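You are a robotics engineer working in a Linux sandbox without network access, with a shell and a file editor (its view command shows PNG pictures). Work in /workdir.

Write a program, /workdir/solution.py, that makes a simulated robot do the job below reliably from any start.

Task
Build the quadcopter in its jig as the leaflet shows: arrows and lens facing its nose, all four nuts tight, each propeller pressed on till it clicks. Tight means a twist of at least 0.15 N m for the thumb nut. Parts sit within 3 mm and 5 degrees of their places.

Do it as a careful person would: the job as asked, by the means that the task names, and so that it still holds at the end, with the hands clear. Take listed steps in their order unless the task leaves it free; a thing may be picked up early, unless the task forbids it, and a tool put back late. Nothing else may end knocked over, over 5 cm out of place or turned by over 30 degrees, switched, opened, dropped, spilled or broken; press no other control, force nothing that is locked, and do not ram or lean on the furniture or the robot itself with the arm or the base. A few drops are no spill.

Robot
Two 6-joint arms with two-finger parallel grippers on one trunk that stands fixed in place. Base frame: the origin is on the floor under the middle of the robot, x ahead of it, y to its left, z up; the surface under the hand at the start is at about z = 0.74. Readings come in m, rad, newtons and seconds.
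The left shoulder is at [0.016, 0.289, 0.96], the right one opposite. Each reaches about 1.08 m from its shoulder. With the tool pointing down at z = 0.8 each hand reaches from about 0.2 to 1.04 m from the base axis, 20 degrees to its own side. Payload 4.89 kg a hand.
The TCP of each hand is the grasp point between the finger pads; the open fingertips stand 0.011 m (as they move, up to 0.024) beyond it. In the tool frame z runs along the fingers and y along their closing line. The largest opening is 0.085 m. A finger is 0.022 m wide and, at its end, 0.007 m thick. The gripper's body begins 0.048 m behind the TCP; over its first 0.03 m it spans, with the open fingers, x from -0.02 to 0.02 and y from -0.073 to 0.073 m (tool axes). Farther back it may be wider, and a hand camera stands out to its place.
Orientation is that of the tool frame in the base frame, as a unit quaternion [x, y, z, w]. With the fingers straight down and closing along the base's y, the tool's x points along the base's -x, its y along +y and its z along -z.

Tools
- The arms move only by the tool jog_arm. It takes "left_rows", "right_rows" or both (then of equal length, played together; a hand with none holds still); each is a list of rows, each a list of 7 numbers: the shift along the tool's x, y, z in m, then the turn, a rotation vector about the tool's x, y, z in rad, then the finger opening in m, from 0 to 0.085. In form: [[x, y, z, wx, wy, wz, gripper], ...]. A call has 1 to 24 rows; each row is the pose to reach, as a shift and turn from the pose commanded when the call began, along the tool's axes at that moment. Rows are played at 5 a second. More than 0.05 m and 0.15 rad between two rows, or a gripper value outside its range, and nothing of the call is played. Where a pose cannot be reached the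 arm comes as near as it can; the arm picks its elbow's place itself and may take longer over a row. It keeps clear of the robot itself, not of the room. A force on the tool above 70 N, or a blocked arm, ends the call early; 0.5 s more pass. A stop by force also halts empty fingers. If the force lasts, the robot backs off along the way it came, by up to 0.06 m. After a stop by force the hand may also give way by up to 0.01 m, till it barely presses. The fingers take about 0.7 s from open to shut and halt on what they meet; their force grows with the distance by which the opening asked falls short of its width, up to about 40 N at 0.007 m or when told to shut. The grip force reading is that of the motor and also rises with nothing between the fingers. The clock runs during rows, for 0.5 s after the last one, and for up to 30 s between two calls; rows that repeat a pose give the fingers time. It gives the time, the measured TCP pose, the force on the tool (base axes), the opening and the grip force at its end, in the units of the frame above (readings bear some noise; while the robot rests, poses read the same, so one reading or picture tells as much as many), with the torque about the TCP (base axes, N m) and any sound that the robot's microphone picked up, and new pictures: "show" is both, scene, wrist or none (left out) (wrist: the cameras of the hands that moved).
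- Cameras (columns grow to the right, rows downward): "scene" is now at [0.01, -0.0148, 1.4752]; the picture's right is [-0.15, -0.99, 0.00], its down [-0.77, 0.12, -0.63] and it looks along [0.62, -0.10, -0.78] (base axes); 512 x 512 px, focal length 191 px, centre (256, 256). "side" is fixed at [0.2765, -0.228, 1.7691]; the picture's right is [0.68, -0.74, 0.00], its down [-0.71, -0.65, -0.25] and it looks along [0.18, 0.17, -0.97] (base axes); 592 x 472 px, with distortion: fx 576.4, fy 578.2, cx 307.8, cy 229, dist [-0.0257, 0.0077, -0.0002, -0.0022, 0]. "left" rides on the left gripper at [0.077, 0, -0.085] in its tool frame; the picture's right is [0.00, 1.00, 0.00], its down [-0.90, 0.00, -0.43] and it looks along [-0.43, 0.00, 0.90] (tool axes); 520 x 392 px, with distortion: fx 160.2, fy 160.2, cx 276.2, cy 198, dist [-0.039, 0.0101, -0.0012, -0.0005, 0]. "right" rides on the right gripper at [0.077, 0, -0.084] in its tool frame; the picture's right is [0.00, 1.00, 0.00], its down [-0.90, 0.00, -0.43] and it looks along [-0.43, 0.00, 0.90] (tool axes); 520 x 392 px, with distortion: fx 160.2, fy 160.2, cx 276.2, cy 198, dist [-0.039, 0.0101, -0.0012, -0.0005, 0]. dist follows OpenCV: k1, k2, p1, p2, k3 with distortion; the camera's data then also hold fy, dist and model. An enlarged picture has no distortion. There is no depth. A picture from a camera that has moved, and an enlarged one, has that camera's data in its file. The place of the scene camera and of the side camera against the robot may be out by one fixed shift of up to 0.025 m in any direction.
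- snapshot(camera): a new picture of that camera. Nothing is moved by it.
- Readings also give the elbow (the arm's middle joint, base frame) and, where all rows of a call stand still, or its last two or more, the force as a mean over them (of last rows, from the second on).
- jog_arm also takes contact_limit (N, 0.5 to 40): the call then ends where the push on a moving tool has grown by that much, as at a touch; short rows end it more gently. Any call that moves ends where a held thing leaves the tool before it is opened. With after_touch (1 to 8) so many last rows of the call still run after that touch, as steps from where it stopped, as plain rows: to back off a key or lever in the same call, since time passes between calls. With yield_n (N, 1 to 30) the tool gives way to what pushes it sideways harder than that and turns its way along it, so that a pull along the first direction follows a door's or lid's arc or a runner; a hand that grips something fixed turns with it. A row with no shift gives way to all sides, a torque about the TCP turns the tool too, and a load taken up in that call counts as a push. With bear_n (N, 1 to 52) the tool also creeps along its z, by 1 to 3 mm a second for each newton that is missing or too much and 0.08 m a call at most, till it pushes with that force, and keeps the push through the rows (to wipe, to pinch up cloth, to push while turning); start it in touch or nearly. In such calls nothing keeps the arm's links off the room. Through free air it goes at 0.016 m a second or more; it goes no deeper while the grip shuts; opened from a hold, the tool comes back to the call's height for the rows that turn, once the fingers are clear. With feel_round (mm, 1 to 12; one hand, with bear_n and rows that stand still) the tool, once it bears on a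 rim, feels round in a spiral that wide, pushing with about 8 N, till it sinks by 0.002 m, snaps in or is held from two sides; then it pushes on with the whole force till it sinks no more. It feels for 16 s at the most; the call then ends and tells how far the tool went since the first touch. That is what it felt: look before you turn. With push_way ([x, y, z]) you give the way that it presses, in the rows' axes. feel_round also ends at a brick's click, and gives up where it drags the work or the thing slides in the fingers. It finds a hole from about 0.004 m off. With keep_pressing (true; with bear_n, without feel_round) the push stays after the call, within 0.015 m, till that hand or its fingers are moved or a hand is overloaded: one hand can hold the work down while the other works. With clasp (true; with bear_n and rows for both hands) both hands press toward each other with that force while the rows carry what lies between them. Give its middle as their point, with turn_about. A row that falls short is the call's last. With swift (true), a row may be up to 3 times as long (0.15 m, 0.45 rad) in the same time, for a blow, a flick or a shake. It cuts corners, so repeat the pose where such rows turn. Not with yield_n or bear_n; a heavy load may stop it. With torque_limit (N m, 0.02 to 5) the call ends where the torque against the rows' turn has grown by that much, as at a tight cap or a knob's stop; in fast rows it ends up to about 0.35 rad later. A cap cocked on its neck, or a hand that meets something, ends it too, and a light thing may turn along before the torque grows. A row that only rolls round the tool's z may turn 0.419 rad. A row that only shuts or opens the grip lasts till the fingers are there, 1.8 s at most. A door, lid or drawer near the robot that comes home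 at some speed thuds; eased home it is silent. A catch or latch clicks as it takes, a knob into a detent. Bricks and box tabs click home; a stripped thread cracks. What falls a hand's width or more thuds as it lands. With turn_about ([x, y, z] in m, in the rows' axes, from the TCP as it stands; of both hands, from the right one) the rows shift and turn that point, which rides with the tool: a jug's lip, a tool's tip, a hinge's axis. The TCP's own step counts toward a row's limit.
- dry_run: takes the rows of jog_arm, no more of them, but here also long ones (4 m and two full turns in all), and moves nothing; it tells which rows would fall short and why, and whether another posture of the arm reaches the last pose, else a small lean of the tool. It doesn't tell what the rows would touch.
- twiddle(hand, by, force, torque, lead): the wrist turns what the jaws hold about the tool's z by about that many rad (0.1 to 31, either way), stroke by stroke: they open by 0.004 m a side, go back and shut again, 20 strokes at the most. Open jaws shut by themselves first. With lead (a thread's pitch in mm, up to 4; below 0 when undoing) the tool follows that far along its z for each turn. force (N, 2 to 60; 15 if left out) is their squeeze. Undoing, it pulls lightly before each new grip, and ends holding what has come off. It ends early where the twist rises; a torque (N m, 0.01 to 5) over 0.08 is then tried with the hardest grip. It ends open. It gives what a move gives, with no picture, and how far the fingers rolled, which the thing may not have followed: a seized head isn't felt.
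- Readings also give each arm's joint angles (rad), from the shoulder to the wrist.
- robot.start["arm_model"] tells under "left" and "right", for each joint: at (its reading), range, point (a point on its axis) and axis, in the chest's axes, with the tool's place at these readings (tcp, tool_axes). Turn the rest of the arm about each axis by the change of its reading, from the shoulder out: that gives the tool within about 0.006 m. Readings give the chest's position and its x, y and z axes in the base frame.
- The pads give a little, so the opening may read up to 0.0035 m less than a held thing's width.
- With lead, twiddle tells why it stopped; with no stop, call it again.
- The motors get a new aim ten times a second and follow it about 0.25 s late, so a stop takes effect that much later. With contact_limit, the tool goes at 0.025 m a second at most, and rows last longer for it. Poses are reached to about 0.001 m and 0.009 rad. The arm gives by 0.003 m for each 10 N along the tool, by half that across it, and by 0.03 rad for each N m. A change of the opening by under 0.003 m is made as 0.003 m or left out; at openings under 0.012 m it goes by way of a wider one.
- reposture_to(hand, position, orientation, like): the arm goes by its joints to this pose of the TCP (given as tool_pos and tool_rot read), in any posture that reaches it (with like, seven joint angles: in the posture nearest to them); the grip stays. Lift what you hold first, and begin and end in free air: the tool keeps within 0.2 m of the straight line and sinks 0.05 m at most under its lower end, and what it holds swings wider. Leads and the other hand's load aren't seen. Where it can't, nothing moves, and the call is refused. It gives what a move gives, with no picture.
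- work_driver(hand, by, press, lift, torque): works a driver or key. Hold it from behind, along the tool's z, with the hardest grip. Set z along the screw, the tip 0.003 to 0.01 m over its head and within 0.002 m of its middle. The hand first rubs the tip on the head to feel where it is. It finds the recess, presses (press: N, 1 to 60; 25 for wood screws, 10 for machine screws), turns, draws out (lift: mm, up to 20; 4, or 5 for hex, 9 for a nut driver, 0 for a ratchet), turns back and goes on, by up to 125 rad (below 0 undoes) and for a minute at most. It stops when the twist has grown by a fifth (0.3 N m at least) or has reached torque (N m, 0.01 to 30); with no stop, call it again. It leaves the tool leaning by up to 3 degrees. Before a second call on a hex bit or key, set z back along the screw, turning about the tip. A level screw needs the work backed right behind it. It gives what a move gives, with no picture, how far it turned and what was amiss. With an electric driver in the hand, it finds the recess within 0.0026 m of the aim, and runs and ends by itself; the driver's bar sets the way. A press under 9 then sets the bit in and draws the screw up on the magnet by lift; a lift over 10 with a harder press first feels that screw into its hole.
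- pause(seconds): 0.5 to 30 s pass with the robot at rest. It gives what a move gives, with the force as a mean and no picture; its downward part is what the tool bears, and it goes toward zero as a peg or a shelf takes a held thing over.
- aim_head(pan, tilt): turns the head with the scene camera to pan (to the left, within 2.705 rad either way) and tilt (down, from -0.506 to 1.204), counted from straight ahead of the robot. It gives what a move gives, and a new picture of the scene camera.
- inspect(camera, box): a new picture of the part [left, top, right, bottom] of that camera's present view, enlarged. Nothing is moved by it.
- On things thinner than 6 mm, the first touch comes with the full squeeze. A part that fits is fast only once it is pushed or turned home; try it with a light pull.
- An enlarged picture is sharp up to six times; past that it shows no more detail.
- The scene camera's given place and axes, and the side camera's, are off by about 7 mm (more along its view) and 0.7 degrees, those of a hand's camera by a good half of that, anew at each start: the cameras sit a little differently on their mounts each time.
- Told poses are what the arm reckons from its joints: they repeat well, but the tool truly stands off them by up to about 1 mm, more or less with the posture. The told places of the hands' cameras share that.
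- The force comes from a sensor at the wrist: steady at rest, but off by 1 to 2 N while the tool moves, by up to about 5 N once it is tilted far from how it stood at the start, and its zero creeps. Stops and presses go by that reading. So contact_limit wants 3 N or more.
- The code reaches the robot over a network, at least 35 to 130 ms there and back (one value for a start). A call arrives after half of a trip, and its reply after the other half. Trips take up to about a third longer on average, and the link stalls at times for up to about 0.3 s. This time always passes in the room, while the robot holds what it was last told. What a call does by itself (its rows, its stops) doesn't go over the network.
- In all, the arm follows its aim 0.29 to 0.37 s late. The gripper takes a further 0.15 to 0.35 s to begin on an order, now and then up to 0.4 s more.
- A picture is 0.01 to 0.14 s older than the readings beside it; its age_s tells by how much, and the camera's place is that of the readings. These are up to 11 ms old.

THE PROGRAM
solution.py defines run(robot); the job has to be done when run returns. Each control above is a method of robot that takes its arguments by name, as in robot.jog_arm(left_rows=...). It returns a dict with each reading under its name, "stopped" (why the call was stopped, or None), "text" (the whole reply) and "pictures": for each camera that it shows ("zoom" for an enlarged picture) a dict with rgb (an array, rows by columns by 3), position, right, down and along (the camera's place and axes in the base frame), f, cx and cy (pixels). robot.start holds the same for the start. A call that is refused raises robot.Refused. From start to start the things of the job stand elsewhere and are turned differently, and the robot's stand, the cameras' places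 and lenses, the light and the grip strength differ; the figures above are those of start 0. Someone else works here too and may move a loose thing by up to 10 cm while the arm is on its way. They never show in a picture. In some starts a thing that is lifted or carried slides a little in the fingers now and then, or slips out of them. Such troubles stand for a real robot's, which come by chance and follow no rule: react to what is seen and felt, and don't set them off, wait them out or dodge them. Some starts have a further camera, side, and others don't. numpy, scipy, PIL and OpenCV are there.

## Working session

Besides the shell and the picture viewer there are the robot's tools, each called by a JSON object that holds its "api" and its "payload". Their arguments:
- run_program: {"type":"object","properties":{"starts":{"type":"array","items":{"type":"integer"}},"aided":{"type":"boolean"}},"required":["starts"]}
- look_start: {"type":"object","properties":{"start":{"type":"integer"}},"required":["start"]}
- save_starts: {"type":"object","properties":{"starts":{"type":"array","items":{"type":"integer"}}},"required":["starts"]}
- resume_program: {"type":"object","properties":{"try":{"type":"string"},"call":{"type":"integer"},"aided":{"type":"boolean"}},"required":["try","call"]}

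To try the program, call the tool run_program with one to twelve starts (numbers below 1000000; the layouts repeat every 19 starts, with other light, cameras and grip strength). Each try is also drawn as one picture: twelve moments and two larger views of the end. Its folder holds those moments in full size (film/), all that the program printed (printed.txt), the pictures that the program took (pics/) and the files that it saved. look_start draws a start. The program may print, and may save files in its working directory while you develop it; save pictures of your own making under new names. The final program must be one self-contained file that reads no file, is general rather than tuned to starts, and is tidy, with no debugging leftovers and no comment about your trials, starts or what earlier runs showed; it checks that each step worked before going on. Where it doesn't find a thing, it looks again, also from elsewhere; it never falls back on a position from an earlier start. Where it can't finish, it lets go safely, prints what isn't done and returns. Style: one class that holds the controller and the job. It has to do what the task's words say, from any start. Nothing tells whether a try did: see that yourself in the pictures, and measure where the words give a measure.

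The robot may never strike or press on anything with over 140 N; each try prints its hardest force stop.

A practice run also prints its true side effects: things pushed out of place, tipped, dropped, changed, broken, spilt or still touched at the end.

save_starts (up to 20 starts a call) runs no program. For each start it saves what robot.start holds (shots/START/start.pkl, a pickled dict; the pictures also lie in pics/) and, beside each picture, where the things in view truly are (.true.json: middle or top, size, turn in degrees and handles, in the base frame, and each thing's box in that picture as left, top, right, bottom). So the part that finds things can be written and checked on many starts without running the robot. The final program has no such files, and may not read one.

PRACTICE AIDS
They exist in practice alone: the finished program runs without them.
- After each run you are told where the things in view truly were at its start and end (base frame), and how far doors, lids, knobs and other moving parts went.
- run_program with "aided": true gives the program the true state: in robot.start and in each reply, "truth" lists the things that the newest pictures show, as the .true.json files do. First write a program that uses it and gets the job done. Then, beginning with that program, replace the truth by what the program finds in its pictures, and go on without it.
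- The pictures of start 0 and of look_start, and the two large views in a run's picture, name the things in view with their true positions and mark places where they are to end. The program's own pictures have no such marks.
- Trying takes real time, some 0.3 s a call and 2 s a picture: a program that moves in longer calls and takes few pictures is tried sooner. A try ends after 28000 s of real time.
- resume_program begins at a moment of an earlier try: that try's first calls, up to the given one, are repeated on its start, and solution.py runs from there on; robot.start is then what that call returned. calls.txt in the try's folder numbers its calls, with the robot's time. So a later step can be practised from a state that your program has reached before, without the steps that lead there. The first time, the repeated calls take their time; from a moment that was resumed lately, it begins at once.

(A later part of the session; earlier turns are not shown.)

```bash
cd /workdir && wc -l src/*.py dev/trace.py && cat src/a_geom.py
```

```text
  319 src/a_geom.py
  262 src/b_vision.py
  276 src/c_kit.py
  311 src/d_bench.py
  634 src/e_job.py
   99 dev/trace.py
 1901 total
"""Builds the trainer quadcopter in its jig, in the order of the leaflet.

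Parts are found by colour and measured by fitting small solid models to the hand
cameras' pictures. Grasps are chosen against a height map of the bench. Lengths
are metres, except in the drawings of the parts, which are in millimetres.
"""
import itertools
from dataclasses import dataclass, field
from functools import cache, cached_property

import cv2
import numpy as np
from scipy.spatial.transform import Rotation

MM = 1e-3
X, Y, Z = np.eye(3)
DOWN = np.diag([-1.0, 1.0, -1.0])


# ---------------------------------------------------------------- poses

def turn(vector):
    return Rotation.from_rotvec(vector).as_matrix()


def rotvec(matrix):
    return Rotation.from_matrix(matrix).as_rotvec()


def unit(vector):
    return vector / np.maximum(np.linalg.norm(vector, axis=-1, keepdims=True), 1e-12)


def angle_between(a, b):
    return float(np.arccos(np.clip(unit(a) @ unit(b), -1, 1)))


def swing(a, b):
    """The shortest turn that takes direction a to direction b."""
    axis = np.cross(a, b)
    if np.linalg.norm(axis) < 1e-9:
        axis = np.cross(a, X if abs(a[0]) < 0.9 else Y)
    return unit(axis) * angle_between(a, b)


def wrap(angle):
    return (angle + np.pi) % (2 * np.pi) - np.pi


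def around(count):
    return np.arange(count) * 2 * np.pi / count


class Pose:
    """A rigid placement: position p and rotation matrix R."""

    def __init__(self, p=(0, 0, 0), R=None):
        self.p = np.array(p, float)
        self.R = np.eye(3) if R is None else np.array(R, float)

    def __matmul__(self, other):
        return Pose(self.p + self.R @ other.p, self.R @ other.R)

    def __call__(self, points):
        return np.asarray(points, float) @ self.R.T + self.p

    def inv(self):
        return Pose(-self.R.T @ self.p, self.R.T)

    def shifted(self, shift):
        return Pose(self.p + shift, self.R)

    def backed(self, distance):
        """Drawn back along its own z."""
        return self.shifted(-distance * self.R[:, 2])

    def turned(self, vector, pivot):
        R = turn(vector)
        return Pose(pivot + R @ (self.p - pivot), R @ self.R)

    def nudged(self, step):
        """Shifted by step[:3] and turned about its own origin by step[3:]."""
        return Pose(self.p + step[:3], turn(step[3:]) @ self.R)

    def step_to(self, other):
        return np.r_[other.p - self.p, rotvec(other.R @ self.R.T)]

    @property
    def yaw(self):
        return float(np.arctan2(self.R[1, 0], self.R[0, 0]))


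def upright(p=(0, 0, 0), yaw=0.0):
    return Pose(p, turn(Z * yaw))


def pointing_down(p, yaw=0.0):
    return Pose(p, turn(Z * yaw) @ DOWN)


# ---------------------------------------------------------------- colours

MAT, WOOD, GREY, RED, ORANGE, YELLOW, LIME, GREEN, BLUE, WHITE, BLACK, KNOWN = range(12)
MAT_CHROMA = np.array([-0.16, 0.08])

# From glare to shade each colour follows a trail in the plane (log R/G, log B/G).
TRAILS = [(MAT, 0.05, [(-0.15, 0.08), (-0.24, 0.11)]),
          (WOOD, 0.06, [(0.17, -0.23), (0.31, -0.40)]),
          (GREY, 0.05, [(0.02, 0.0), (0.08, -0.05)]),
          (RED, 0.07, [(0.35, 0.05), (0.8, 0.0), (1.3, -0.2), (1.7, -0.3), (1.1, -0.5), (0.85, -0.38)]),
          (ORANGE, 0.06, [(0.48, -0.35), (0.68, -0.7), (0.8, -1.1), (0.9, -1.7)]),
          (YELLOW, 0.06, [(0.0, -0.25), (0.04, -0.55), (0.26, -1.0), (0.25, -1.7), (0.5, -1.3), (0.43, -0.85)]),
          (LIME, 0.07, [(-0.18, -0.45), (-0.45, -1.0), (-0.6, -1.7)]),
          (GREEN, 0.06, [(-0.13, -0.17), (-0.4, -0.29), (-1.2, -0.6)]),
          (BLUE, 0.06, [(-0.03, 0.27), (-0.3, 0.55), (-0.9, 0.9)])]

# How much a pixel's colour speaks for a paint. Any other colour counts -1.
PAINTS = {"red": {RED: 1, ORANGE: 0.3, BLACK: 0},
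          "brass": {YELLOW: 1, WHITE: 0.8, ORANGE: 0, LIME: 0, GREEN: 0, BLACK: 0, GREY: -0.5},
          "yellow": {YELLOW: 1, WHITE: 0.3, GREY: -0.5},
          "green": {GREEN: 1, LIME: 0.7, YELLOW: 0.3, BLACK: 0.3, WHITE: -0.5},
          "blue": {BLUE: 1, YELLOW: 0.3, BLACK: 0.3, WHITE: -0.5},
          "lime": {LIME: 1, GREEN: 0.3, WHITE: 0},
          "orange": {ORANGE: 1, RED: 0.5, WHITE: 0, WOOD: -0.5},
          "amber": {YELLOW: 3, ORANGE: 3, WOOD: 2},
          "pale": {WHITE: 3, WOOD: 2, ORANGE: 1, GREY: 0.5},
          "white": {WHITE: 2, GREY: 1.5},
          "grey": {GREY: 1, BLACK: 1, WHITE: 0.3},
          "steel": {GREY: 1, WHITE: 1, BLACK: 1, ORANGE: 1, WOOD: 0, RED: 0.5, MAT: -0.2},
          "lens": {GREY: 4, BLACK: 4, MAT: -2, WOOD: -2},
          "hole": {BLACK: 1.5, GREY: 0.5, MAT: 0.5, WOOD: 0.5, RED: 0.5, ORANGE: 0, YELLOW: 0, GREEN: 0, BLUE: 0},
          "leg": {BLUE: 0.5, BLACK: 0.3, GREY: 0, MAT: -0.2}}
EVIDENCE = {paint: np.array([votes.get(colour, -1) for colour in range(KNOWN)] + [0], np.float32)
            for paint, votes in PAINTS.items()}
EVIDENCE_TABLE = np.array(list(EVIDENCE.values()))


def colour_table():
    grid = np.stack(np.meshgrid(*[np.arange(-200, 200) / 100] * 2, indexing="ij"), -1)
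    distances = []
    for _, width, trail in TRAILS:
        gaps = []
        for a, b in itertools.pairwise(np.array(trail)):
            along = np.clip((grid - a) @ (b - a) / ((b - a) @ (b - a)), 0, 1)
            gaps.append(np.linalg.norm(grid - a - along[..., None] * (b - a), axis=-1))
        distances.append(np.min(gaps, 0) / width)
    return np.array([colour for colour, _, _ in TRAILS], np.uint8)[np.argmin(distances, 0)]


COLOUR_TABLE = colour_table()


def chroma(rgb):
    logs = np.log(cv2.GaussianBlur(np.asarray(rgb, np.float32), (0, 0), 1.0) + 6)
    return logs[..., ::2] - logs[..., 1:2]


def disc(radius):
    size = 2 * max(1, int(round(radius))) + 1
    return cv2.getStructuringElement(cv2.MORPH_ELLIPSE, (size, size))


def sample(image, pixels):
    pixels = pixels.astype(np.float32)
    return cv2.remap(image, pixels[..., 0], pixels[..., 1], cv2.INTER_LINEAR, borderMode=cv2.BORDER_REPLICATE)


# ---------------------------------------------------------------- solid models

def circle(radius, x=0.0, y=0.0, sides=24):
    radius = radius * 2 / (1 + np.cos(np.pi / sides))
    return np.stack([x + radius * np.cos(around(sides)), y + radius * np.sin(around(sides))], 1)


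def oblong(length, width, x=0.0, y=0.0, corner=0.0):
    points = []
    for k, (sx, sy) in enumerate([(1, 1), (-1, 1), (-1, -1), (1, -1)]):
        a = (k + np.linspace(0, 1, 4 if corner else 1)) * np.pi / 2
        points.append(np.stack([x + sx * (length / 2 - corner) + corner * np.cos(a),
                                y + sy * (width / 2 - corner) + corner * np.sin(a)], 1))
    return np.concatenate(points)


def mirrored(*half):
    """An outline that is symmetric about x, from its points (x, half width)."""
    return np.array([(x, -y) for x, y in half] + [(x, y) for x, y in half[::-1] if y], float)


def arrow(tail, neck, tip, shaft, head):
    return mirrored((tail, shaft / 2), (neck, shaft / 2), (neck, head / 2), (tip, 0))


class Solid:
    """A convex prism or frustum between two heights. With z0 == z1 it is a flat mark.

    edges names those that are fitted to pictures: t(op), s(ides), b(ottom).
    """

    def __init__(self, outline, z0, z1, paint, top=None, place=None, edges="tsb"):
        self.outline, self.place = outline, place or Pose()
        self.low = self.place(np.c_[outline, np.full(len(outline), z0)] * MM)
        self.high = self.place(np.c_[outline if top is None else top, np.full(len(outline), z1)] * MM)
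        self.axis = self.place.R[:, 2]
        self.paint, self.edges, self.flat = paint, edges, z0 == z1
        self.corners = self.high if self.flat else np.concatenate([self.low, self.high])
        if not self.flat:
            self.sides = unit(np.cross(np.roll(self.low, -1, 0) - self.low, self.high - self.low))
            self.normals = np.concatenate([self.sides, [self.axis, -self.axis]])
            self.levels = np.einsum("ij,ij->i", self.normals, np.concatenate([self.low, self.high[:1], self.low[:1]]))

    def segments(self):
        """Start, end and the normals of the two faces that meet, for each edge."""
        up = np.tile(self.axis, (len(self.high), 1))
        if self.flat:
            return [(self.high, np.roll(self.high, -1, 0), up, up)]
        rings = {"t": (self.high, np.roll(self.high, -1, 0), up, self.sides),
                 "b": (self.low, np.roll(self.low, -1, 0), -up, self.sides),
                 "s": (self.low, self.high, np.roll(self.sides, 1, 0), self.sides)}
        return [rings[key] for key in self.edges]

    def triangles(self):
        low, high = self.low, self.high
        low2, high2 = np.roll(low, -1, 0), np.roll(high, -1, 0)
        floor, roof = (np.broadcast_to(ring.mean(0), ring.shape) for ring in (low, high))
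        faces = [(roof, high, high2), (floor, low2, low), (low, low2, high), (high, low2, high2)]
        return np.concatenate([np.stack(face, 1) for face in faces])

    def covers(self, points):
        """Indices of the points that lie on this flat mark."""
        near = np.flatnonzero(np.abs((points - self.high[0]) @ self.axis) < 0.4 * MM)
        outline = self.outline.astype(np.float32)
        return [k for k, (x, y, _) in zip(near, self.place.inv()(points[near]) / MM)
                if cv2.pointPolygonTest(outline, (x, y), False) > 0]

    def hides(self, points, eye):
        """Which points have this solid between them and the eye."""
        start = points @ self.normals.T - self.levels + 0.08 * MM
        rate = (eye - points) @ self.normals.T
        rate = np.where(np.abs(rate) < 1e-9, 1e-9, rate)
        cut = -start / rate
        enter = np.maximum(np.where(rate < 0, cut, 0).max(1), 0)
        return enter < np.where(rate > 0, cut, 1).min(1)


class Model:
    """A set of solids, with sample points along the edges that a picture may show."""

    def __init__(self, solids, spacing=1.0):
        self.solids = solids
        self.bodies = [s for s in solids if not s.flat]
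        self.corners = np.concatenate([s.corners for s in solids])
        self.centre = (self.corners.min(0) + self.corners.max(0)) / 2
        self.radius = np.linalg.norm(self.corners - self.centre, axis=1).max()
        rows = []
        for solid in solids:
            for a, b, n1, n2 in solid.segments():
                counts = np.maximum(1, np.round(np.linalg.norm(b - a, axis=1) / (spacing * MM))).astype(int)
                edge = np.repeat(np.arange(len(a)), counts)
                along = np.concatenate([(np.arange(n) + 0.5) / n for n in counts])[:, None]
                sharp = (np.einsum("ij,ij->i", n1, n2) < 0.75) | solid.flat
                rows.append((a[edge] + along * (b - a)[edge], unit(b - a)[edge], n1[edge], n2[edge], sharp[edge]))
        self.points, self.tangents, self.n1, self.n2, self.sharp = (np.concatenate(c) for c in zip(*rows))

    def hidden(self, points, eye):
        covered = np.zeros(len(points), bool)
        for solid in self.bodies:
            covered |= solid.hides(points, eye)
        return covered

    def visible(self, eye):
        """Indices of the edge samples seen from a point in the model's frame."""
        sight = unit(eye - self.points)
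        a, b = np.einsum("ij,ij->i", sight, self.n1), np.einsum("ij,ij->i", sight, self.n2)
        seen = np.flatnonzero(np.where(self.sharp, np.maximum(a, b) > 0.1, a * b < 0))
        return seen[~self.hidden(self.points[seen], eye)]

    def scatter(self, count):
        """Evenly spread points of the surface, with normals, paints and the area that each stands for."""
        faces = [solid.triangles() for solid in self.bodies]
        paints = np.repeat([list(PAINTS).index(solid.paint) for solid in self.bodies], [len(f) for f in faces])
        a, b, c = np.concatenate(faces).transpose(1, 0, 2)
        normals = np.cross(b - a, c - a)
        total = np.cumsum(np.linalg.norm(normals, axis=1)) / 2
        k = np.arange(count)
        face = np.searchsorted(total, (k + 0.5) / count * total[-1])
        u, v = np.sqrt(k * 0.7548777 % 1)[:, None], (k * 0.5698403 % 1)[:, None]
        points = a[face] * (1 - u) + u * (b[face] * (1 - v) + c[face] * v)
        paints = paints[face]
        for mark in self.solids:
            if mark.flat:
                paints[mark.covers(points)] = list(PAINTS).index(mark.paint)
        return points, unit(normals[face]), paints, total[-1] / count

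    @cached_property
    def fine_points(self):
        return self.scatter(8000)

    @cached_property
    def skin(self):
        return Skin(self)


class Skin:
    """Painted points of a model's surface, and which of them show from each direction."""

    def __init__(self, model):
        points, normals, paints, self.area = model.scatter(900)
        k = np.arange(100) + 0.5
        rise = 1 - k / 50
        self.directions = np.c_[np.sqrt(1 - rise ** 2)[:, None] * np.c_[np.cos(2.4 * k), np.sin(2.4 * k)], rise]
        outside = points + 0.2 * MM * normals
        facing = self.directions @ normals.T > 0
        shows = ~np.array([model.hidden(outside, model.centre + d) for d in self.directions])
        keep = (shows & facing).sum(0) > 8
        self.shows = (shows | ~facing)[:, keep]
        self.points, self.normals = (points[keep] - model.centre).astype(np.float32), normals[keep].astype(np.float32)
        self.paints, self.paint = np.unique(paints[keep], return_inverse=True)
```

```bash
cd /workdir && cat src/e_job.py
```

```text
# ---------------------------------------------------------------- the robot and its job

TABLE_LEVEL = 0.74      # roughly; the hand cameras measure it
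CRUISE = 0.125          # height of the TCP over the mat between places
STANDOFF = 0.045        # from where a grasp is approached
HOVER = 50              # mm over the frame at which a held part is measured
WIDE_OPEN = 0.085
NUT_PITCH, NUT_TORQUE = 0.8, 0.24


class Setback(Exception):
    """A step did not work, but may on another try."""


def find_mat(view):
    """The middle of the blue mat in a picture of the whole bench."""
    cell = 5 * MM
    x, y = np.mgrid[0.1:1.0:cell, -0.75:0.75:cell]
    ground = np.dstack([x, y, np.full(x.shape, TABLE_LEVEL + MAT_THICKNESS)])
    tint = sample(chroma(view.rgb), view.pixels(ground))
    blue = np.clip(tint[..., 1] - tint[..., 0], -0.4, 0.2)
    inner, outer = (cv2.blur(blue, tuple(np.round((MAT_SIZE[::-1] + rim) / cell).astype(int).tolist())) for rim in (0, 0.08))
    return ground.reshape(-1, 3)[np.argmax(2 * inner - outer)]


class QuadcopterBuilder:
    """Drives the two arms, one at a time, through the steps of the leaflet."""

    def __init__(self, robot):
        self.robot, self.readings = robot, dict(robot.start)
        self.hands = []
        for name, side in (("right", -1), ("left", 1)):
            lens, tool = View(robot.start["pictures"][name]), self.pose_of(name)
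            shoulder = np.array(robot.start["arm_model"][name]["point"][0])
            self.hands.append(Hand(name, side, shoulder, lens, tool.inv() @ lens.told, tool, WIDE_OPEN))
        self.hand = self.hands[0]
        self.seats, self.loose, self.racks = leaflet_steps(), [], []
        self.bench = self.obstacles = None
        self.surveys = self.clicks = 0

    # ------------------------------------------------------------ controls

    def call(self, control, **arguments):
        reply = getattr(self.robot, control)(**arguments)
        self.readings.update(reply)
        self.clicks += any(sound in str(reply.get("heard")) for sound in ("snap", "click"))
        return reply

    def pose_of(self, name):
        return Pose(self.readings[f"{name}_tool_pos"], Rotation.from_quat(self.readings[f"{name}_tool_rot"]).as_matrix())

    @property
    def tool(self):
        return self.pose_of(self.hand.name)

    @property
    def width(self):
        return self.readings[f"{self.hand.name}_gripper_width"]

    def rows(self, poses):
        """These poses as the argument of jog_arm or dry_run."""
        back, rows, twist = self.hand.aim.inv(), [], np.zeros(3)
        for local in (back @ pose for pose in poses):
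            ways = rotvec(local.R) * np.ones((2, 1))
            ways[1] -= 2 * np.pi * unit(ways[1])
            twist = ways[np.argmin(np.linalg.norm(ways - twist, axis=1))]
            rows.append(np.r_[local.p, twist, self.hand.opening].tolist())
        return rows

    def anchor(self):
        """Where the robot chose the commanded pose itself, takes it from the readings."""
        step = self.tool.step_to(self.hand.aim)
        self.hand.aim = self.tool.nudged(np.where(np.abs(step) < [0.9 * MM] * 3 + [0.009] * 3, step, 0))

    def play(self, poses, **options):
        """Leads the hand through poses that lie one row apart. Tells whether a touch ended the move."""
        hand = self.hand
        while poses:
            rows = self.rows(poses[:24])
            too_far = np.linalg.norm(np.diff(np.array(rows)[:, 3:6], axis=0), axis=1) > 0.149
            count = 1 + int(np.argmax(np.r_[too_far, True]))
            stopped = self.call("jog_arm", **{f"{hand.name}_rows": rows[:count]}, **options)["stopped"]
            hand.aim, poses = poses[count - 1], poses[count:]
            astray = np.any(np.abs(self.tool.step_to(hand.aim)) > [0.012] * 3 + [0.06] * 3)
            if stopped or astray or "bear_n" in options:
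                self.anchor()
            if hand.load and (self.width < (hand.load.plan.grip.width - 5) * MM or "left the" in (stopped or "")):
                hand.load = None
                raise Setback("the part slipped out of the fingers")
            if (stopped or astray) and not options:
                raise Setback(stopped or "the arm fell short")
            if stopped or astray:
                return True
        return False

    def move(self, goal, step=0.045, hold=0, **options):
        return self.play((self.hand.line(self.hand.aim, goal, step) or [goal]) + [goal] * hold, **options)

    def shift(self, way, step=0.045, hold=0, **options):
        return self.move(self.hand.aim.shifted(way), step, hold, **options)

    def set_fingers(self, opening):
        self.hand.opening = float(np.clip(opening, 0, WIDE_OPEN))
        self.move(self.hand.aim, hold=1)

    def settle(self, goal):
        """Comes as near to a pose as the arm can, whose aims go in whole millimetres."""
        self.move(goal, hold=1)
        for _ in range(3):
            miss = self.tool.step_to(goal)
            miss[np.abs(miss) < [0.58 * MM] * 3 + [0.0055] * 3] = 0
            if not miss.any():
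                break
            self.move(self.hand.aim.nudged(np.r_[np.round(miss[:3] / MM) * MM, miss[3:]]))
        self.anchor()

    @property
    def cruise_level(self):
        return (self.bench.mat_level if self.bench else TABLE_LEVEL + MAT_THICKNESS) + CRUISE

    def route(self, start, goal):
        """Poses that lead over the things on the bench, and round the leaflet where it is in the way."""
        step = start.step_to(goal)
        if np.linalg.norm(step[:2]) < 0.01 and np.linalg.norm(step[3:]) < 0.15:
            return self.hand.line(start, goal) or [goal]
        routes = []
        for rise, retreat in ((0, 0), (0.05, 0), (0.05, 0.08), (0.14, 0.15)):
            first, last = (pose.shifted(Z * max(0, self.cruise_level + rise - pose.p[2])) for pose in (start, goal))
            stops = [first, first.shifted(-X * retreat), last.shifted(-X * retreat), last]
            across = [pose for a, b in itertools.pairwise(stops) for pose in self.hand.line(a, b)]
            nearness = self.obstacles.cost(across[:-1], hull(WIDE_OPEN)).max(initial=0) if self.obstacles else 0
            routes.append((nearness + 0.3 * len(routes), self.hand.line(start, first) + across + self.hand.line(last, goal)))
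            if nearness == 0:
                break
        return min(routes, key=lambda route: route[0])[1]

    def travel(self, goal, hold=1):
        self.play(self.route(self.hand.aim, goal) + [goal] * hold)

    def in_reach(self, goals):
        path = [pose for a, b in itertools.pairwise([self.hand.aim] + goals) for pose in self.route(a, b)]
        rows = self.rows(path[::-(len(path) // 24 + 1)][::-1])
        return "fall short" not in self.call("dry_run", **{f"{self.hand.name}_rows": rows})["text"]

    def rise(self):
        """Straight up to the height for travelling."""
        if self.hand.aim.p[2] < self.cruise_level - MM:
            if self.shift(Z * (self.cruise_level - self.hand.aim.p[2]), 0.01, contact_limit=15):
                raise Setback("the hand is caught")

    def park(self):
        self.travel(pointing_down([0.42, 0.55 * self.hand.side, 1.02]), hold=0)

    def use(self, hand):
        if hand is not self.hand:
            self.park()
            self.hand = hand

    # ------------------------------------------------------------ looking

    def things(self, without=None):
        """Model and pose of everything known to be on the mat or round it."""
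        frame = self.hand.frame
        return ([(FRAME.model, frame)] + [(seat.kind.model, frame @ seat.pose) for seat in self.seats if seat.pose]
                + [(part.kind.model, part.pose) for part in self.loose if part is not without])

    def planner(self, without=None):
        self.obstacles = Obstacles(self.bench, self.things(without))
        return Planner(self.obstacles, self.hand)

    def look(self, point, half):
        """An enlarged picture of what lies within half of a point."""
        hand, lens = self.hand, self.hand.lens
        lens.camera = self.tool @ hand.eye @ hand.mount
        size = lens.size * np.clip(2 * half * lens.scale(point) / lens.size[1], 1 / 6, 1)
        corner = np.clip(lens.pixels(point) - size / 2, 0, lens.size - size)
        box = np.round(np.r_[corner, corner + size]).astype(int).tolist()
        view = View(self.call("inspect", camera=hand.name, box=box)["pictures"]["zoom"], hand.mount, hand.cast)
        fingers = hand_model(round(self.width / MM))
        view.blockers = [(fingers, self.tool)]
        view.behind_hand = view.silhouette(fingers.solids, self.tool, MM)
        return view

    def look_at(self, part):
        """A close picture of a part, in which all other known things are set aside."""
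        view = self.look(part.middle, max(0.025, part.kind.model.radius + 0.008))
        own = view.silhouette(part.kind.model.bodies, part.pose)
        colours = view.colours[own]
        for model, pose in self.things(without=part):
            view.explain(model, pose)
        view.colours[own] = colours
        return view

    def stand_to_see(self, point, distance, lean, heading):
        """Brings the camera over a point, from as near to that side as the things about allow."""
        options = [(self.hand.viewpoint(point, distance + rise, max(lean, least), heading + yaw), abs(wrap(yaw)) + 20 * rise + least)
                   for yaw in around(12) for rise in (0, 0.05) for least in (0, 0.4)]
        costs = self.planner().cost([pose for pose, _ in options], WIDE_OPEN) + [cost for _, cost in options]
        self.travel(options[np.argmin(costs)][0])

    def find_frame(self, guess):
        """Looks for the frame in its jig from ever higher up. Returns its pose and the picture."""
        for distance in (0.3, 0.38, 0.46):
            self.travel(self.hand.viewpoint(guess, distance, 0, 0))
            view = self.look(guess, 0.4 * distance)
            view.cast = self.hand.cast = np.median(chroma(view.rgb).reshape(-1, 2), 0) - MAT_CHROMA
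            level = TABLE_LEVEL + MAT_THICKNESS
            found = [locate(FRAME, [view], place, [level]) for place, area in view.blobs(FRAME.colours, level + MAT_BELOW_FRAME)
                     if 0.4 < area / FRAME.area < 2]
            best = max(found, key=lambda part: part.colour, default=None)
            if best and best.colour > 0.5:
                return best.pose, view
        raise Setback("the frame was not found")

    def calibrate(self, guess):
        """Measures the frame and how this hand's camera sits: by four pictures, and a touch for the height."""
        hand = self.hand
        hand.opening, hand.mount = 0.06, Pose()
        frame, wide = self.find_frame(guess)
        views, middle = [wide], frame(Z * 0.01)
        for heading, distance, lean in ((-1.5, 0.18, 0.35), (1.5, 0.2, 0.3), (0, 0.19, 0.1)):
            self.travel(hand.viewpoint(middle, distance, lean, heading))
            views.append(self.look(middle, 0.066))
        mount, frame, support = fit_mount(FRAME.model, frame, views)
        if support < 0.25:
            raise Setback("the camera could not be calibrated")
        hand.opening = 0.0
        self.travel(pointing_down(frame(Z * 0.09), frame.yaw), hold=2)
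        for depth, step in ((0.09, 0.005), (0.008, MM)):
            if not self.shift(-Z * depth, step, contact_limit=4):
                raise Setback("the frame was not felt")
            error = self.tool.p[2] - SHUT_REACH * MM - frame.p[2]
            self.shift(Z * 0.003, hold=1)
        self.shift(Z * 0.06, 0.02)
        if abs(error) > 0.02:
            raise Setback("something lies on the frame")
        hand.mount, hand.frame = mount.shifted(-error * hand.eye.R[2]), frame.shifted(error * Z)

    def set_up(self):
        for self.hand in self.hands:
            self.park()
        guess = find_mat(View(self.call("aim_head", pan=0.0, tilt=0.95)["pictures"]["scene"]))
        for hand in self.hands:
            self.use(hand)
            self.retry(lambda: self.calibrate(guess), 3)
            self.bench = self.bench or Bench(hand.frame)
            guess = hand.frame.p
            self.sweep()
        self.racks = [(part.kind.model, part.pose) for part in self.loose if part.kind in RACKED]

    def sweep(self):
        """Searches this hand's half of the bench, from other places each time."""
        hand = self.hand
        hand.opening = WIDE_OPEN
        dx, dy, heading = [(0, 0, 0), (-0.04, 0.06, 0.6), (0.03, -0.05, -0.6)][self.surveys % 3]
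        for x, y in ((-0.08, 0.1), (0.12, 0.1), (0.12, 0.3), (-0.08, 0.3)):
            point = np.r_[hand.frame.p[:2] + [x + dx, (y + dy) * hand.side], self.bench.mat_level]
            self.travel(hand.viewpoint(point, 0.3, 0.17, heading))
            view = self.look(point, 0.16)
            if not self.surveys:
                self.bench.record(view)
                self.bench.outline_leaflet()
            self.spot(view)

    def survey(self):
        self.surveys += 1
        for hand in sorted(self.hands, key=lambda hand: hand is not self.hand):
            self.use(hand)
            self.sweep()

    def look_round(self, point):
        point = np.r_[point[:2], self.bench.mat_level]
        self.hand.opening = WIDE_OPEN
        self.stand_to_see(point, 0.28, 0.1, 0)
        self.spot(self.look(point, 0.15))

    def spot(self, view):
        """Brings the loose parts up to date by a picture just taken from above, and maps all else as obstacles."""
        self.loose = [part for part in self.loose if not view.shows(part.middle, part.kind.model.radius / 2)
                      or colour_fit(part.kind.model, part.pose, [view]) > 0.1]
        for model, pose in self.things():
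            view.explain(model, pose)
        wanted = list(dict.fromkeys(seat.kind for seat in self.seats if not seat.pose))
        for colour in dict.fromkeys(kind.colours[0] for kind in wanted):
            family, tried = [kind for kind in wanted if kind.colours[0] == colour], []
            while patch := next(self.patches(view, family, tried), None):
                tried.append(patch[0])
                if part := self.identify(*patch):
                    self.loose.append(part)
                    view.explain(part.kind.model, part.pose)
        self.bench.record(view)

    def patches(self, view, family, tried):
        """Patches of colour near the mat that may be parts: their places, and the kinds that fit their size."""
        bench = self.bench
        for place, area in view.blobs([colour for kind in family for colour in kind.colours], bench.mat_level + 0.008):
            kinds = [kind for kind in family if 0.3 < area / kind.area < 3]
            if (kinds and view.shows(place, 0.012) and np.all(np.abs(place - self.hand.frame.p)[:2] < MAT_SIZE / 2 + 0.18)
                    and not bench.leaflet[tuple(bench.cells(place))]
                    and all(np.linalg.norm(place - other) > 0.004 for other in tried)):
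< truncated lines 301-328 >
        plans = planner.to_seat(part, self.hand.frame @ seat.pose_at(seat.height)) if seat else []
        if min((plan.cost for plan in plans), default=np.inf) > 9:
            plans += planner.to_mat(part, self.free_sites(part))
        return sorted(plans, key=lambda plan: plan.cost)

    def plan(self, part, seat):
        for plan in self.plans(part, seat)[:12]:
            ends = [plan.pick, plan.target @ plan.grasp]
            approaches = [end.backed(distance) for end in ends for distance in (STANDOFF / 2, STANDOFF)]
            if self.obstacles.cost(approaches, hull(plan.opening)).max() < 100 and self.in_reach(ends):
                return plan
        return None

    def relocate(self, part, views):
        floors = [part.pose(part.kind.model.corners)[:, 2].min()] + [None] * (len(views) > 1)
        found = locate(part.kind, views, part.middle, floors, [part.pose])
        if not found.likely or colour_fit(part.kind.model, found.pose, views[-1:]) < 0.35:
            self.loose.remove(part)
            raise Setback(f"the {part.kind.name} is no longer where it was")
        part.pose, part.lead = found.pose, found.lead
        self.loose = [other for other in self.loose if other is part or not part.overlaps(other)]

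    def measure(self, part, seat):
        """Looks at a loose part from two places or three, the last of them the start of the grasp if that serves."""
        hand, kind = self.hand, part.kind
        plans = self.plans(part, seat)
        heading = hand.heading(plans[0].pick) if plans and plans[0].fits else 0.0
        hand.opening = 0.06
        self.stand_to_see(part.middle, 0.2, 0, heading)
        views = [self.look_at(part)]
        self.relocate(part, views)
        self.spot(self.look(part.middle, 0.09))
        plan = self.plan(part, seat)
        if kind is CAMERA or part.lead < 0.1 or part.pose.R[2, 2] < 0.98 or not plan:
            self.stand_to_see(part.middle, 0.19, 0.55, part.pose.yaw + np.pi if kind is CAMERA else heading + 1)
            views.append(self.look_at(part))
            self.relocate(part, views)
            plan = self.plan(part, seat)
        if plan:
            self.travel(plan.pick.backed(STANDOFF))
            views.append(self.look_at(part))
            self.relocate(part, views)

    def take(self, part, plan):
        hand = self.hand
        hand.opening = plan.opening
        self.travel(plan.pick.backed(STANDOFF), hold=3)
        if self.move(plan.pick.backed(3 * MM), 0.005, contact_limit=6):
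            self.move(plan.pick.backed(STANDOFF), 0.01)
            raise Setback(f"the fingers met something beside the {part.kind.name}")
        self.settle(plan.pick.backed(3 * MM))
        self.move(hand.aim.backed(-3 * MM), MM, contact_limit=5)
        self.set_fingers((plan.grip.width - 8) * MM)
        self.loose.remove(part)
        if not -3.6 < self.width / MM - plan.grip.width < 1.6:
            self.set_fingers(plan.opening)
            self.move(plan.pick.backed(STANDOFF), 0.01)
            raise Setback(f"the {part.kind.name} was not gripped squarely")
        hand.load = Load(part, plan, Pose(self.tool.inv()(plan.pick.p) * [1, 0, 1]) @ plan.grasp.inv())
        if self.shift(Z * 0.025, 0.005, contact_limit=15):
            raise Setback(f"the {part.kind.name} is caught")

    def measure_load(self):
        """Finds from a picture how the part lies in the fingers, in which it may have slid. Returns the picture."""
        load, tool = self.hand.load, self.tool
        model, expected = load.part.kind.model, tool @ load.held
        view = self.look(expected(model.centre), max(0.025, model.radius + 0.008))
        firm = leeway([1.5 * MM, MM, 0.05 * MM], [0.002, 0.05, 0.02], tool.R)
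        pose, support = fit_edges(model, expected, [view], (1.5, 1, 0.6, 0.4, 0.3), firm)
        slid = []
        for drop, pitch in itertools.product((0, 3 * MM, 6 * MM), (0, -0.12, 0.12)):
            start = expected.shifted(-Z * drop).turned(pitch * tool.R[:, 1], tool(Z * 0.018))
            slid.append(fit_edges(model, start, [view], (2, 1.5, 1, 0.6, 0.4, 0.3), leeway([3 * MM, MM, MM], [0.002, 0.2, 0.02], tool.R)))
        other, other_support = max(slid, key=lambda fit: fit[1])
        step = pose.step_to(other)
        if other_support > support + 0.06 and (np.linalg.norm(step[:3]) > 2 * MM or np.linalg.norm(step[3:]) > 0.06):
            pose = other
        load.held = tool.inv() @ pose
        return view

    def let_go(self):
        load, self.hand.load = self.hand.load, None
        self.set_fingers(load.plan.opening)
        self.move(self.hand.aim.backed(STANDOFF), 0.012, hold=1)

    def set_down(self, target):
        """Stands the held part on the mat."""
        load = self.hand.load
        self.travel((target @ load.held.inv()).shifted(Z * 0.03))
        self.measure_load()
        self.move((target @ load.held.inv()).shifted(Z * 0.008), 0.005, contact_limit=5)
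        self.shift(-Z * 0.011, 1.5 * MM, contact_limit=4)
        load.part.pose = self.tool @ load.held
        self.loose.append(load.part)
        self.let_go()

    def put_aside(self):
        load, planner = self.hand.load, self.planner()
        load.part.pose = self.tool @ load.held
        up = load.part.kind.resting_side(load.part.pose)[0]
        self.set_down(planner.set_down(load.part.kind, load.held.inv(), load.plan.opening, up,
                                       self.free_sites(load.part), self.hand.heading(self.hand.aim))[1])

    # ------------------------------------------------------------ fitting a part

    def load_height(self):
        """How far over the frame the held part is, in mm."""
        return (self.hand.frame.inv() @ self.tool @ self.hand.load.held).p[2] / MM

    def lower(self, seat, force):
        """Lowers the held part till it bears, slowly where it may meet something. Returns its height."""
        height = top = self.load_height()
        poses = []
        while height > seat.rest - 2:
            height -= 1.5 if min(abs(height - seat.entry - 1), abs(height - seat.rest)) < 5 else 4
            poses.append(self.hand.aim.shifted(Z * (height - top) * MM))
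        self.play(poses, contact_limit=force)
        return self.load_height()

    def insert(self, seat, target):
        """Brings the held part down onto its posts, pins or cradle."""
        load = self.hand.load
        above = Z * (HOVER - seat.height) * MM
        self.travel(target.shifted(above) @ load.held.inv())
        for spiral in (2, 3, 4):
            view = self.measure_load()
            if seat.carrier:
                target = self.measure_shaft(seat, target, view)
            self.settle(target.shifted(above) @ load.held.inv())
            if self.lower(seat, 7) > seat.rest + 2:
                self.play([self.hand.aim] * 2, bear_n=9, feel_round=spiral)
                self.lower(seat, 7)
            if self.load_height() < max(seat.rest + 2, (seat.rest + seat.entry) / 2):
                return target
            self.shift(Z * (HOVER - self.load_height()) * MM, 0.006, hold=1)
        raise Setback(f"the {seat.name} does not go in")

    def measure_shaft(self, seat, target, view):
        """The target of a propeller, moved to where the picture shows its motor."""
        view.blockers.append((seat.kind.model, self.tool @ self.hand.load.held))
        arm, support = fit_edges(ARM.model, self.hand.frame @ seat.carrier.pose, [view], (1.5, 1, 0.6, 0.4),
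                                 leeway([MM, MM, 0.05 * MM], [0.0005, 0.0005, 0.02]))
        return Pose([*arm(X * MOTOR * MM)[:2], target.p[2]], target.R) if support > 0.2 else target

    def screw_down(self):
        hand = self.hand
        hand.load = None
        for _ in range(3):
            stopped = self.call("twiddle", hand=hand.name, by=31, force=20, torque=NUT_TORQUE, lead=NUT_PITCH)["stopped"]
            hand.aim, hand.opening = self.tool, self.width
            if stopped:
                break
        self.move(hand.aim.backed(STANDOFF), 0.012, hold=1)
        return "torque asked for" in (stopped or "")

    def press_home(self, target):
        """Pushes on a propeller's hub with the shut fingers. Tells whether it clicked."""
        hand, clicks = self.hand, self.clicks
        self.set_fingers(0)
        over = Pose(target(Z * (16 + SHUT_REACH + 10) * MM), hand.aim.R)
        self.settle(over)
        self.shift(-Z * 0.011, 1.5 * MM, contact_limit=5)
        for force in (15, 25, 35):
            self.play([hand.aim] * 6, bear_n=force)
            if self.clicks > clicks:
                break
        hand.opening = 0.0
        self.move(over.backed(0.02), 0.01)
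        self.set_fingers(0.04)
        return self.clicks > clicks

    def examine(self, seat, target):
        """Measures a part that should be in its seat: with a second picture if the first leaves a doubt."""
        model = seat.kind.model
        part = Part(seat.kind, target)
        views = [self.look_at(part)]
        part.pose, part.support = fit_edges(model, target, views, (2, 1.5, 1, 0.6, 0.4),
                                            leeway([2 * MM, 2 * MM, 0.02 * MM], [0.0005, 0.0005, 0.05]))
        part.colour = colour_fit(model, part.pose, views)
        if part.likely and seat.holds(self.hand.frame.inv() @ part.pose, 0.65):
            return part
        self.hand.opening = 0.06
        self.stand_to_see(part.middle, 0.19, 0.3, self.hand.heading(self.hand.aim) + 1.6)
        views.append(self.look_at(part))
        part.pose, part.support = fit_edges(model, target, views, (3, 2, 1.5, 1, 0.6, 0.4), leeway(3 * MM, 0.05))
        part.colour = colour_fit(model, part.pose, views)
        return part if part.likely else locate(seat.kind, views, part.middle, [None])

    def fit(self, seat):
        """Puts the held part in its seat, makes it fast and checks it."""
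        load, fast = self.hand.load, True
        target = self.insert(seat, load.plan.target)
        if seat.kind is NUT:
            fast = self.screw_down()
        else:
            self.let_go()
        if seat.kind in PROPELLERS:
            fast = self.press_home(target)
        part = self.examine(seat, target)
        pose = self.hand.frame.inv() @ part.pose
        if not (fast and part.likely and seat.holds(pose)):
            self.loose += [part] * part.likely
            raise Setback(f"the {seat.name} does not sit as it should")
        seat.pose = pose

    # ------------------------------------------------------------ the job

    def hand_for(self, part):
        y = part.middle[1] + 0.06 * self.hand.side
        near, far = self.hands[::-1] if y > 0 else self.hands
        return far if part.tries % 3 == 2 and abs(y) < 0.2 else near

    def in_the_way(self, seat):
        """The loose parts that lie where this seat's part, or a later one of its kind, is to go."""
        outlines = [cv2.convexHull((self.hand.frame @ other.pose_at(other.height))(other.kind.model.corners)[:, :2].astype(np.float32))
                    for other in self.seats if other.kind is seat.kind and not other.pose and not other.carrier]
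        return [part for part in self.loose
                if any(cv2.pointPolygonTest(outline, corner.tolist(), True) > -0.012
                       for outline in outlines for corner in part.pose(part.kind.model.corners)[::3, :2])]

    def choose(self, seat):
        """The part to move next for a seat: one that is in its way, or the handiest of its kind."""
        if blockers := self.in_the_way(seat):
            return min(blockers, key=lambda part: (part.kind is seat.kind, part.tries))
        if not any(part.kind is seat.kind for part in self.loose):
            self.survey()
        parts = sorted((part for part in self.loose if part.kind is seat.kind), key=lambda part: -part.colour - part.support)
        if not parts:
            raise Setback(f"no {seat.kind.name} was found")
        needed = sum(other.kind is seat.kind and not other.pose for other in self.seats)
        place = (self.hand.frame @ seat.pose_at(0)).p
        return min(parts[:needed], key=lambda part: part.tries + 0.5 * (self.hand_for(part) is not self.hand)
                   + np.linalg.norm(part.middle - place))

    def advance(self, seat):
        """Moves one part: into the seat if it can, else to where it helps most."""
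        part = self.choose(seat)
        self.use(self.hand_for(part))
        part.tries += 1
        wanted = seat if part.kind is seat.kind else None
        self.measure(part, wanted)
        plan = self.plan(part, wanted)
        if not plan:
            neighbours = [other for other in self.loose if other is not part and np.linalg.norm(other.middle - part.middle) < 0.09]
            if not neighbours:
                raise Setback(f"the {part.kind.name} cannot be reached")
            part = min(neighbours, key=lambda other: np.linalg.norm(other.middle - part.middle) + 0.03 * other.tries)
            part.tries += 1
            self.measure(part, None)
            if not (plan := self.plan(part, None)):
                raise Setback(f"the {part.kind.name} cannot be moved aside")
        self.take(part, plan)
        if plan.fits:
            self.fit(seat)
        else:
            self.set_down(plan.target)
            part.tries = 0

    def recover(self):
        """After a setback: comes clear, empties the hand and looks at what lies about."""
        place = self.tool.p
        self.rise()
        if self.hand.load:
            self.put_aside()
        if self.bench and self.bench.seen.any():
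            self.look_round(place)

    def retry(self, step, attempts, done=lambda: True):
        """Repeats a step till it has gone through and the work is done."""
        trouble = None
        for _ in range(attempts):
            try:
                if trouble:
                    self.recover()
                trouble = None
                step()
            except Setback as setback:
                trouble = setback
                print(f"Setback: {setback}")
            if not trouble and done():
                return
        raise trouble or Setback("too many tries")

    def finish(self):
        """Leaves both hands empty and clear of the work."""
        for action in (self.rise, lambda: self.hand.load and self.put_aside(), self.park):
            try:
                action()
            except (Setback, self.robot.Refused):
                self.hand.load = None
                self.set_fingers(self.width + 0.008)

    def build(self):
        try:
            self.set_up()
            for seat in self.seats:
                self.retry(lambda: self.advance(seat), 12, lambda: seat.pose)
        except (Setback, self.robot.Refused) as trouble:
            print(f"Stopped: {trouble}")
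        self.finish()
        undone = [seat.name for seat in self.seats if not seat.pose]
        print(f"Not done: {', '.join(undone)}" if undone else "The quadcopter is built.")


def run(robot):
    QuadcopterBuilder(robot).build()
```

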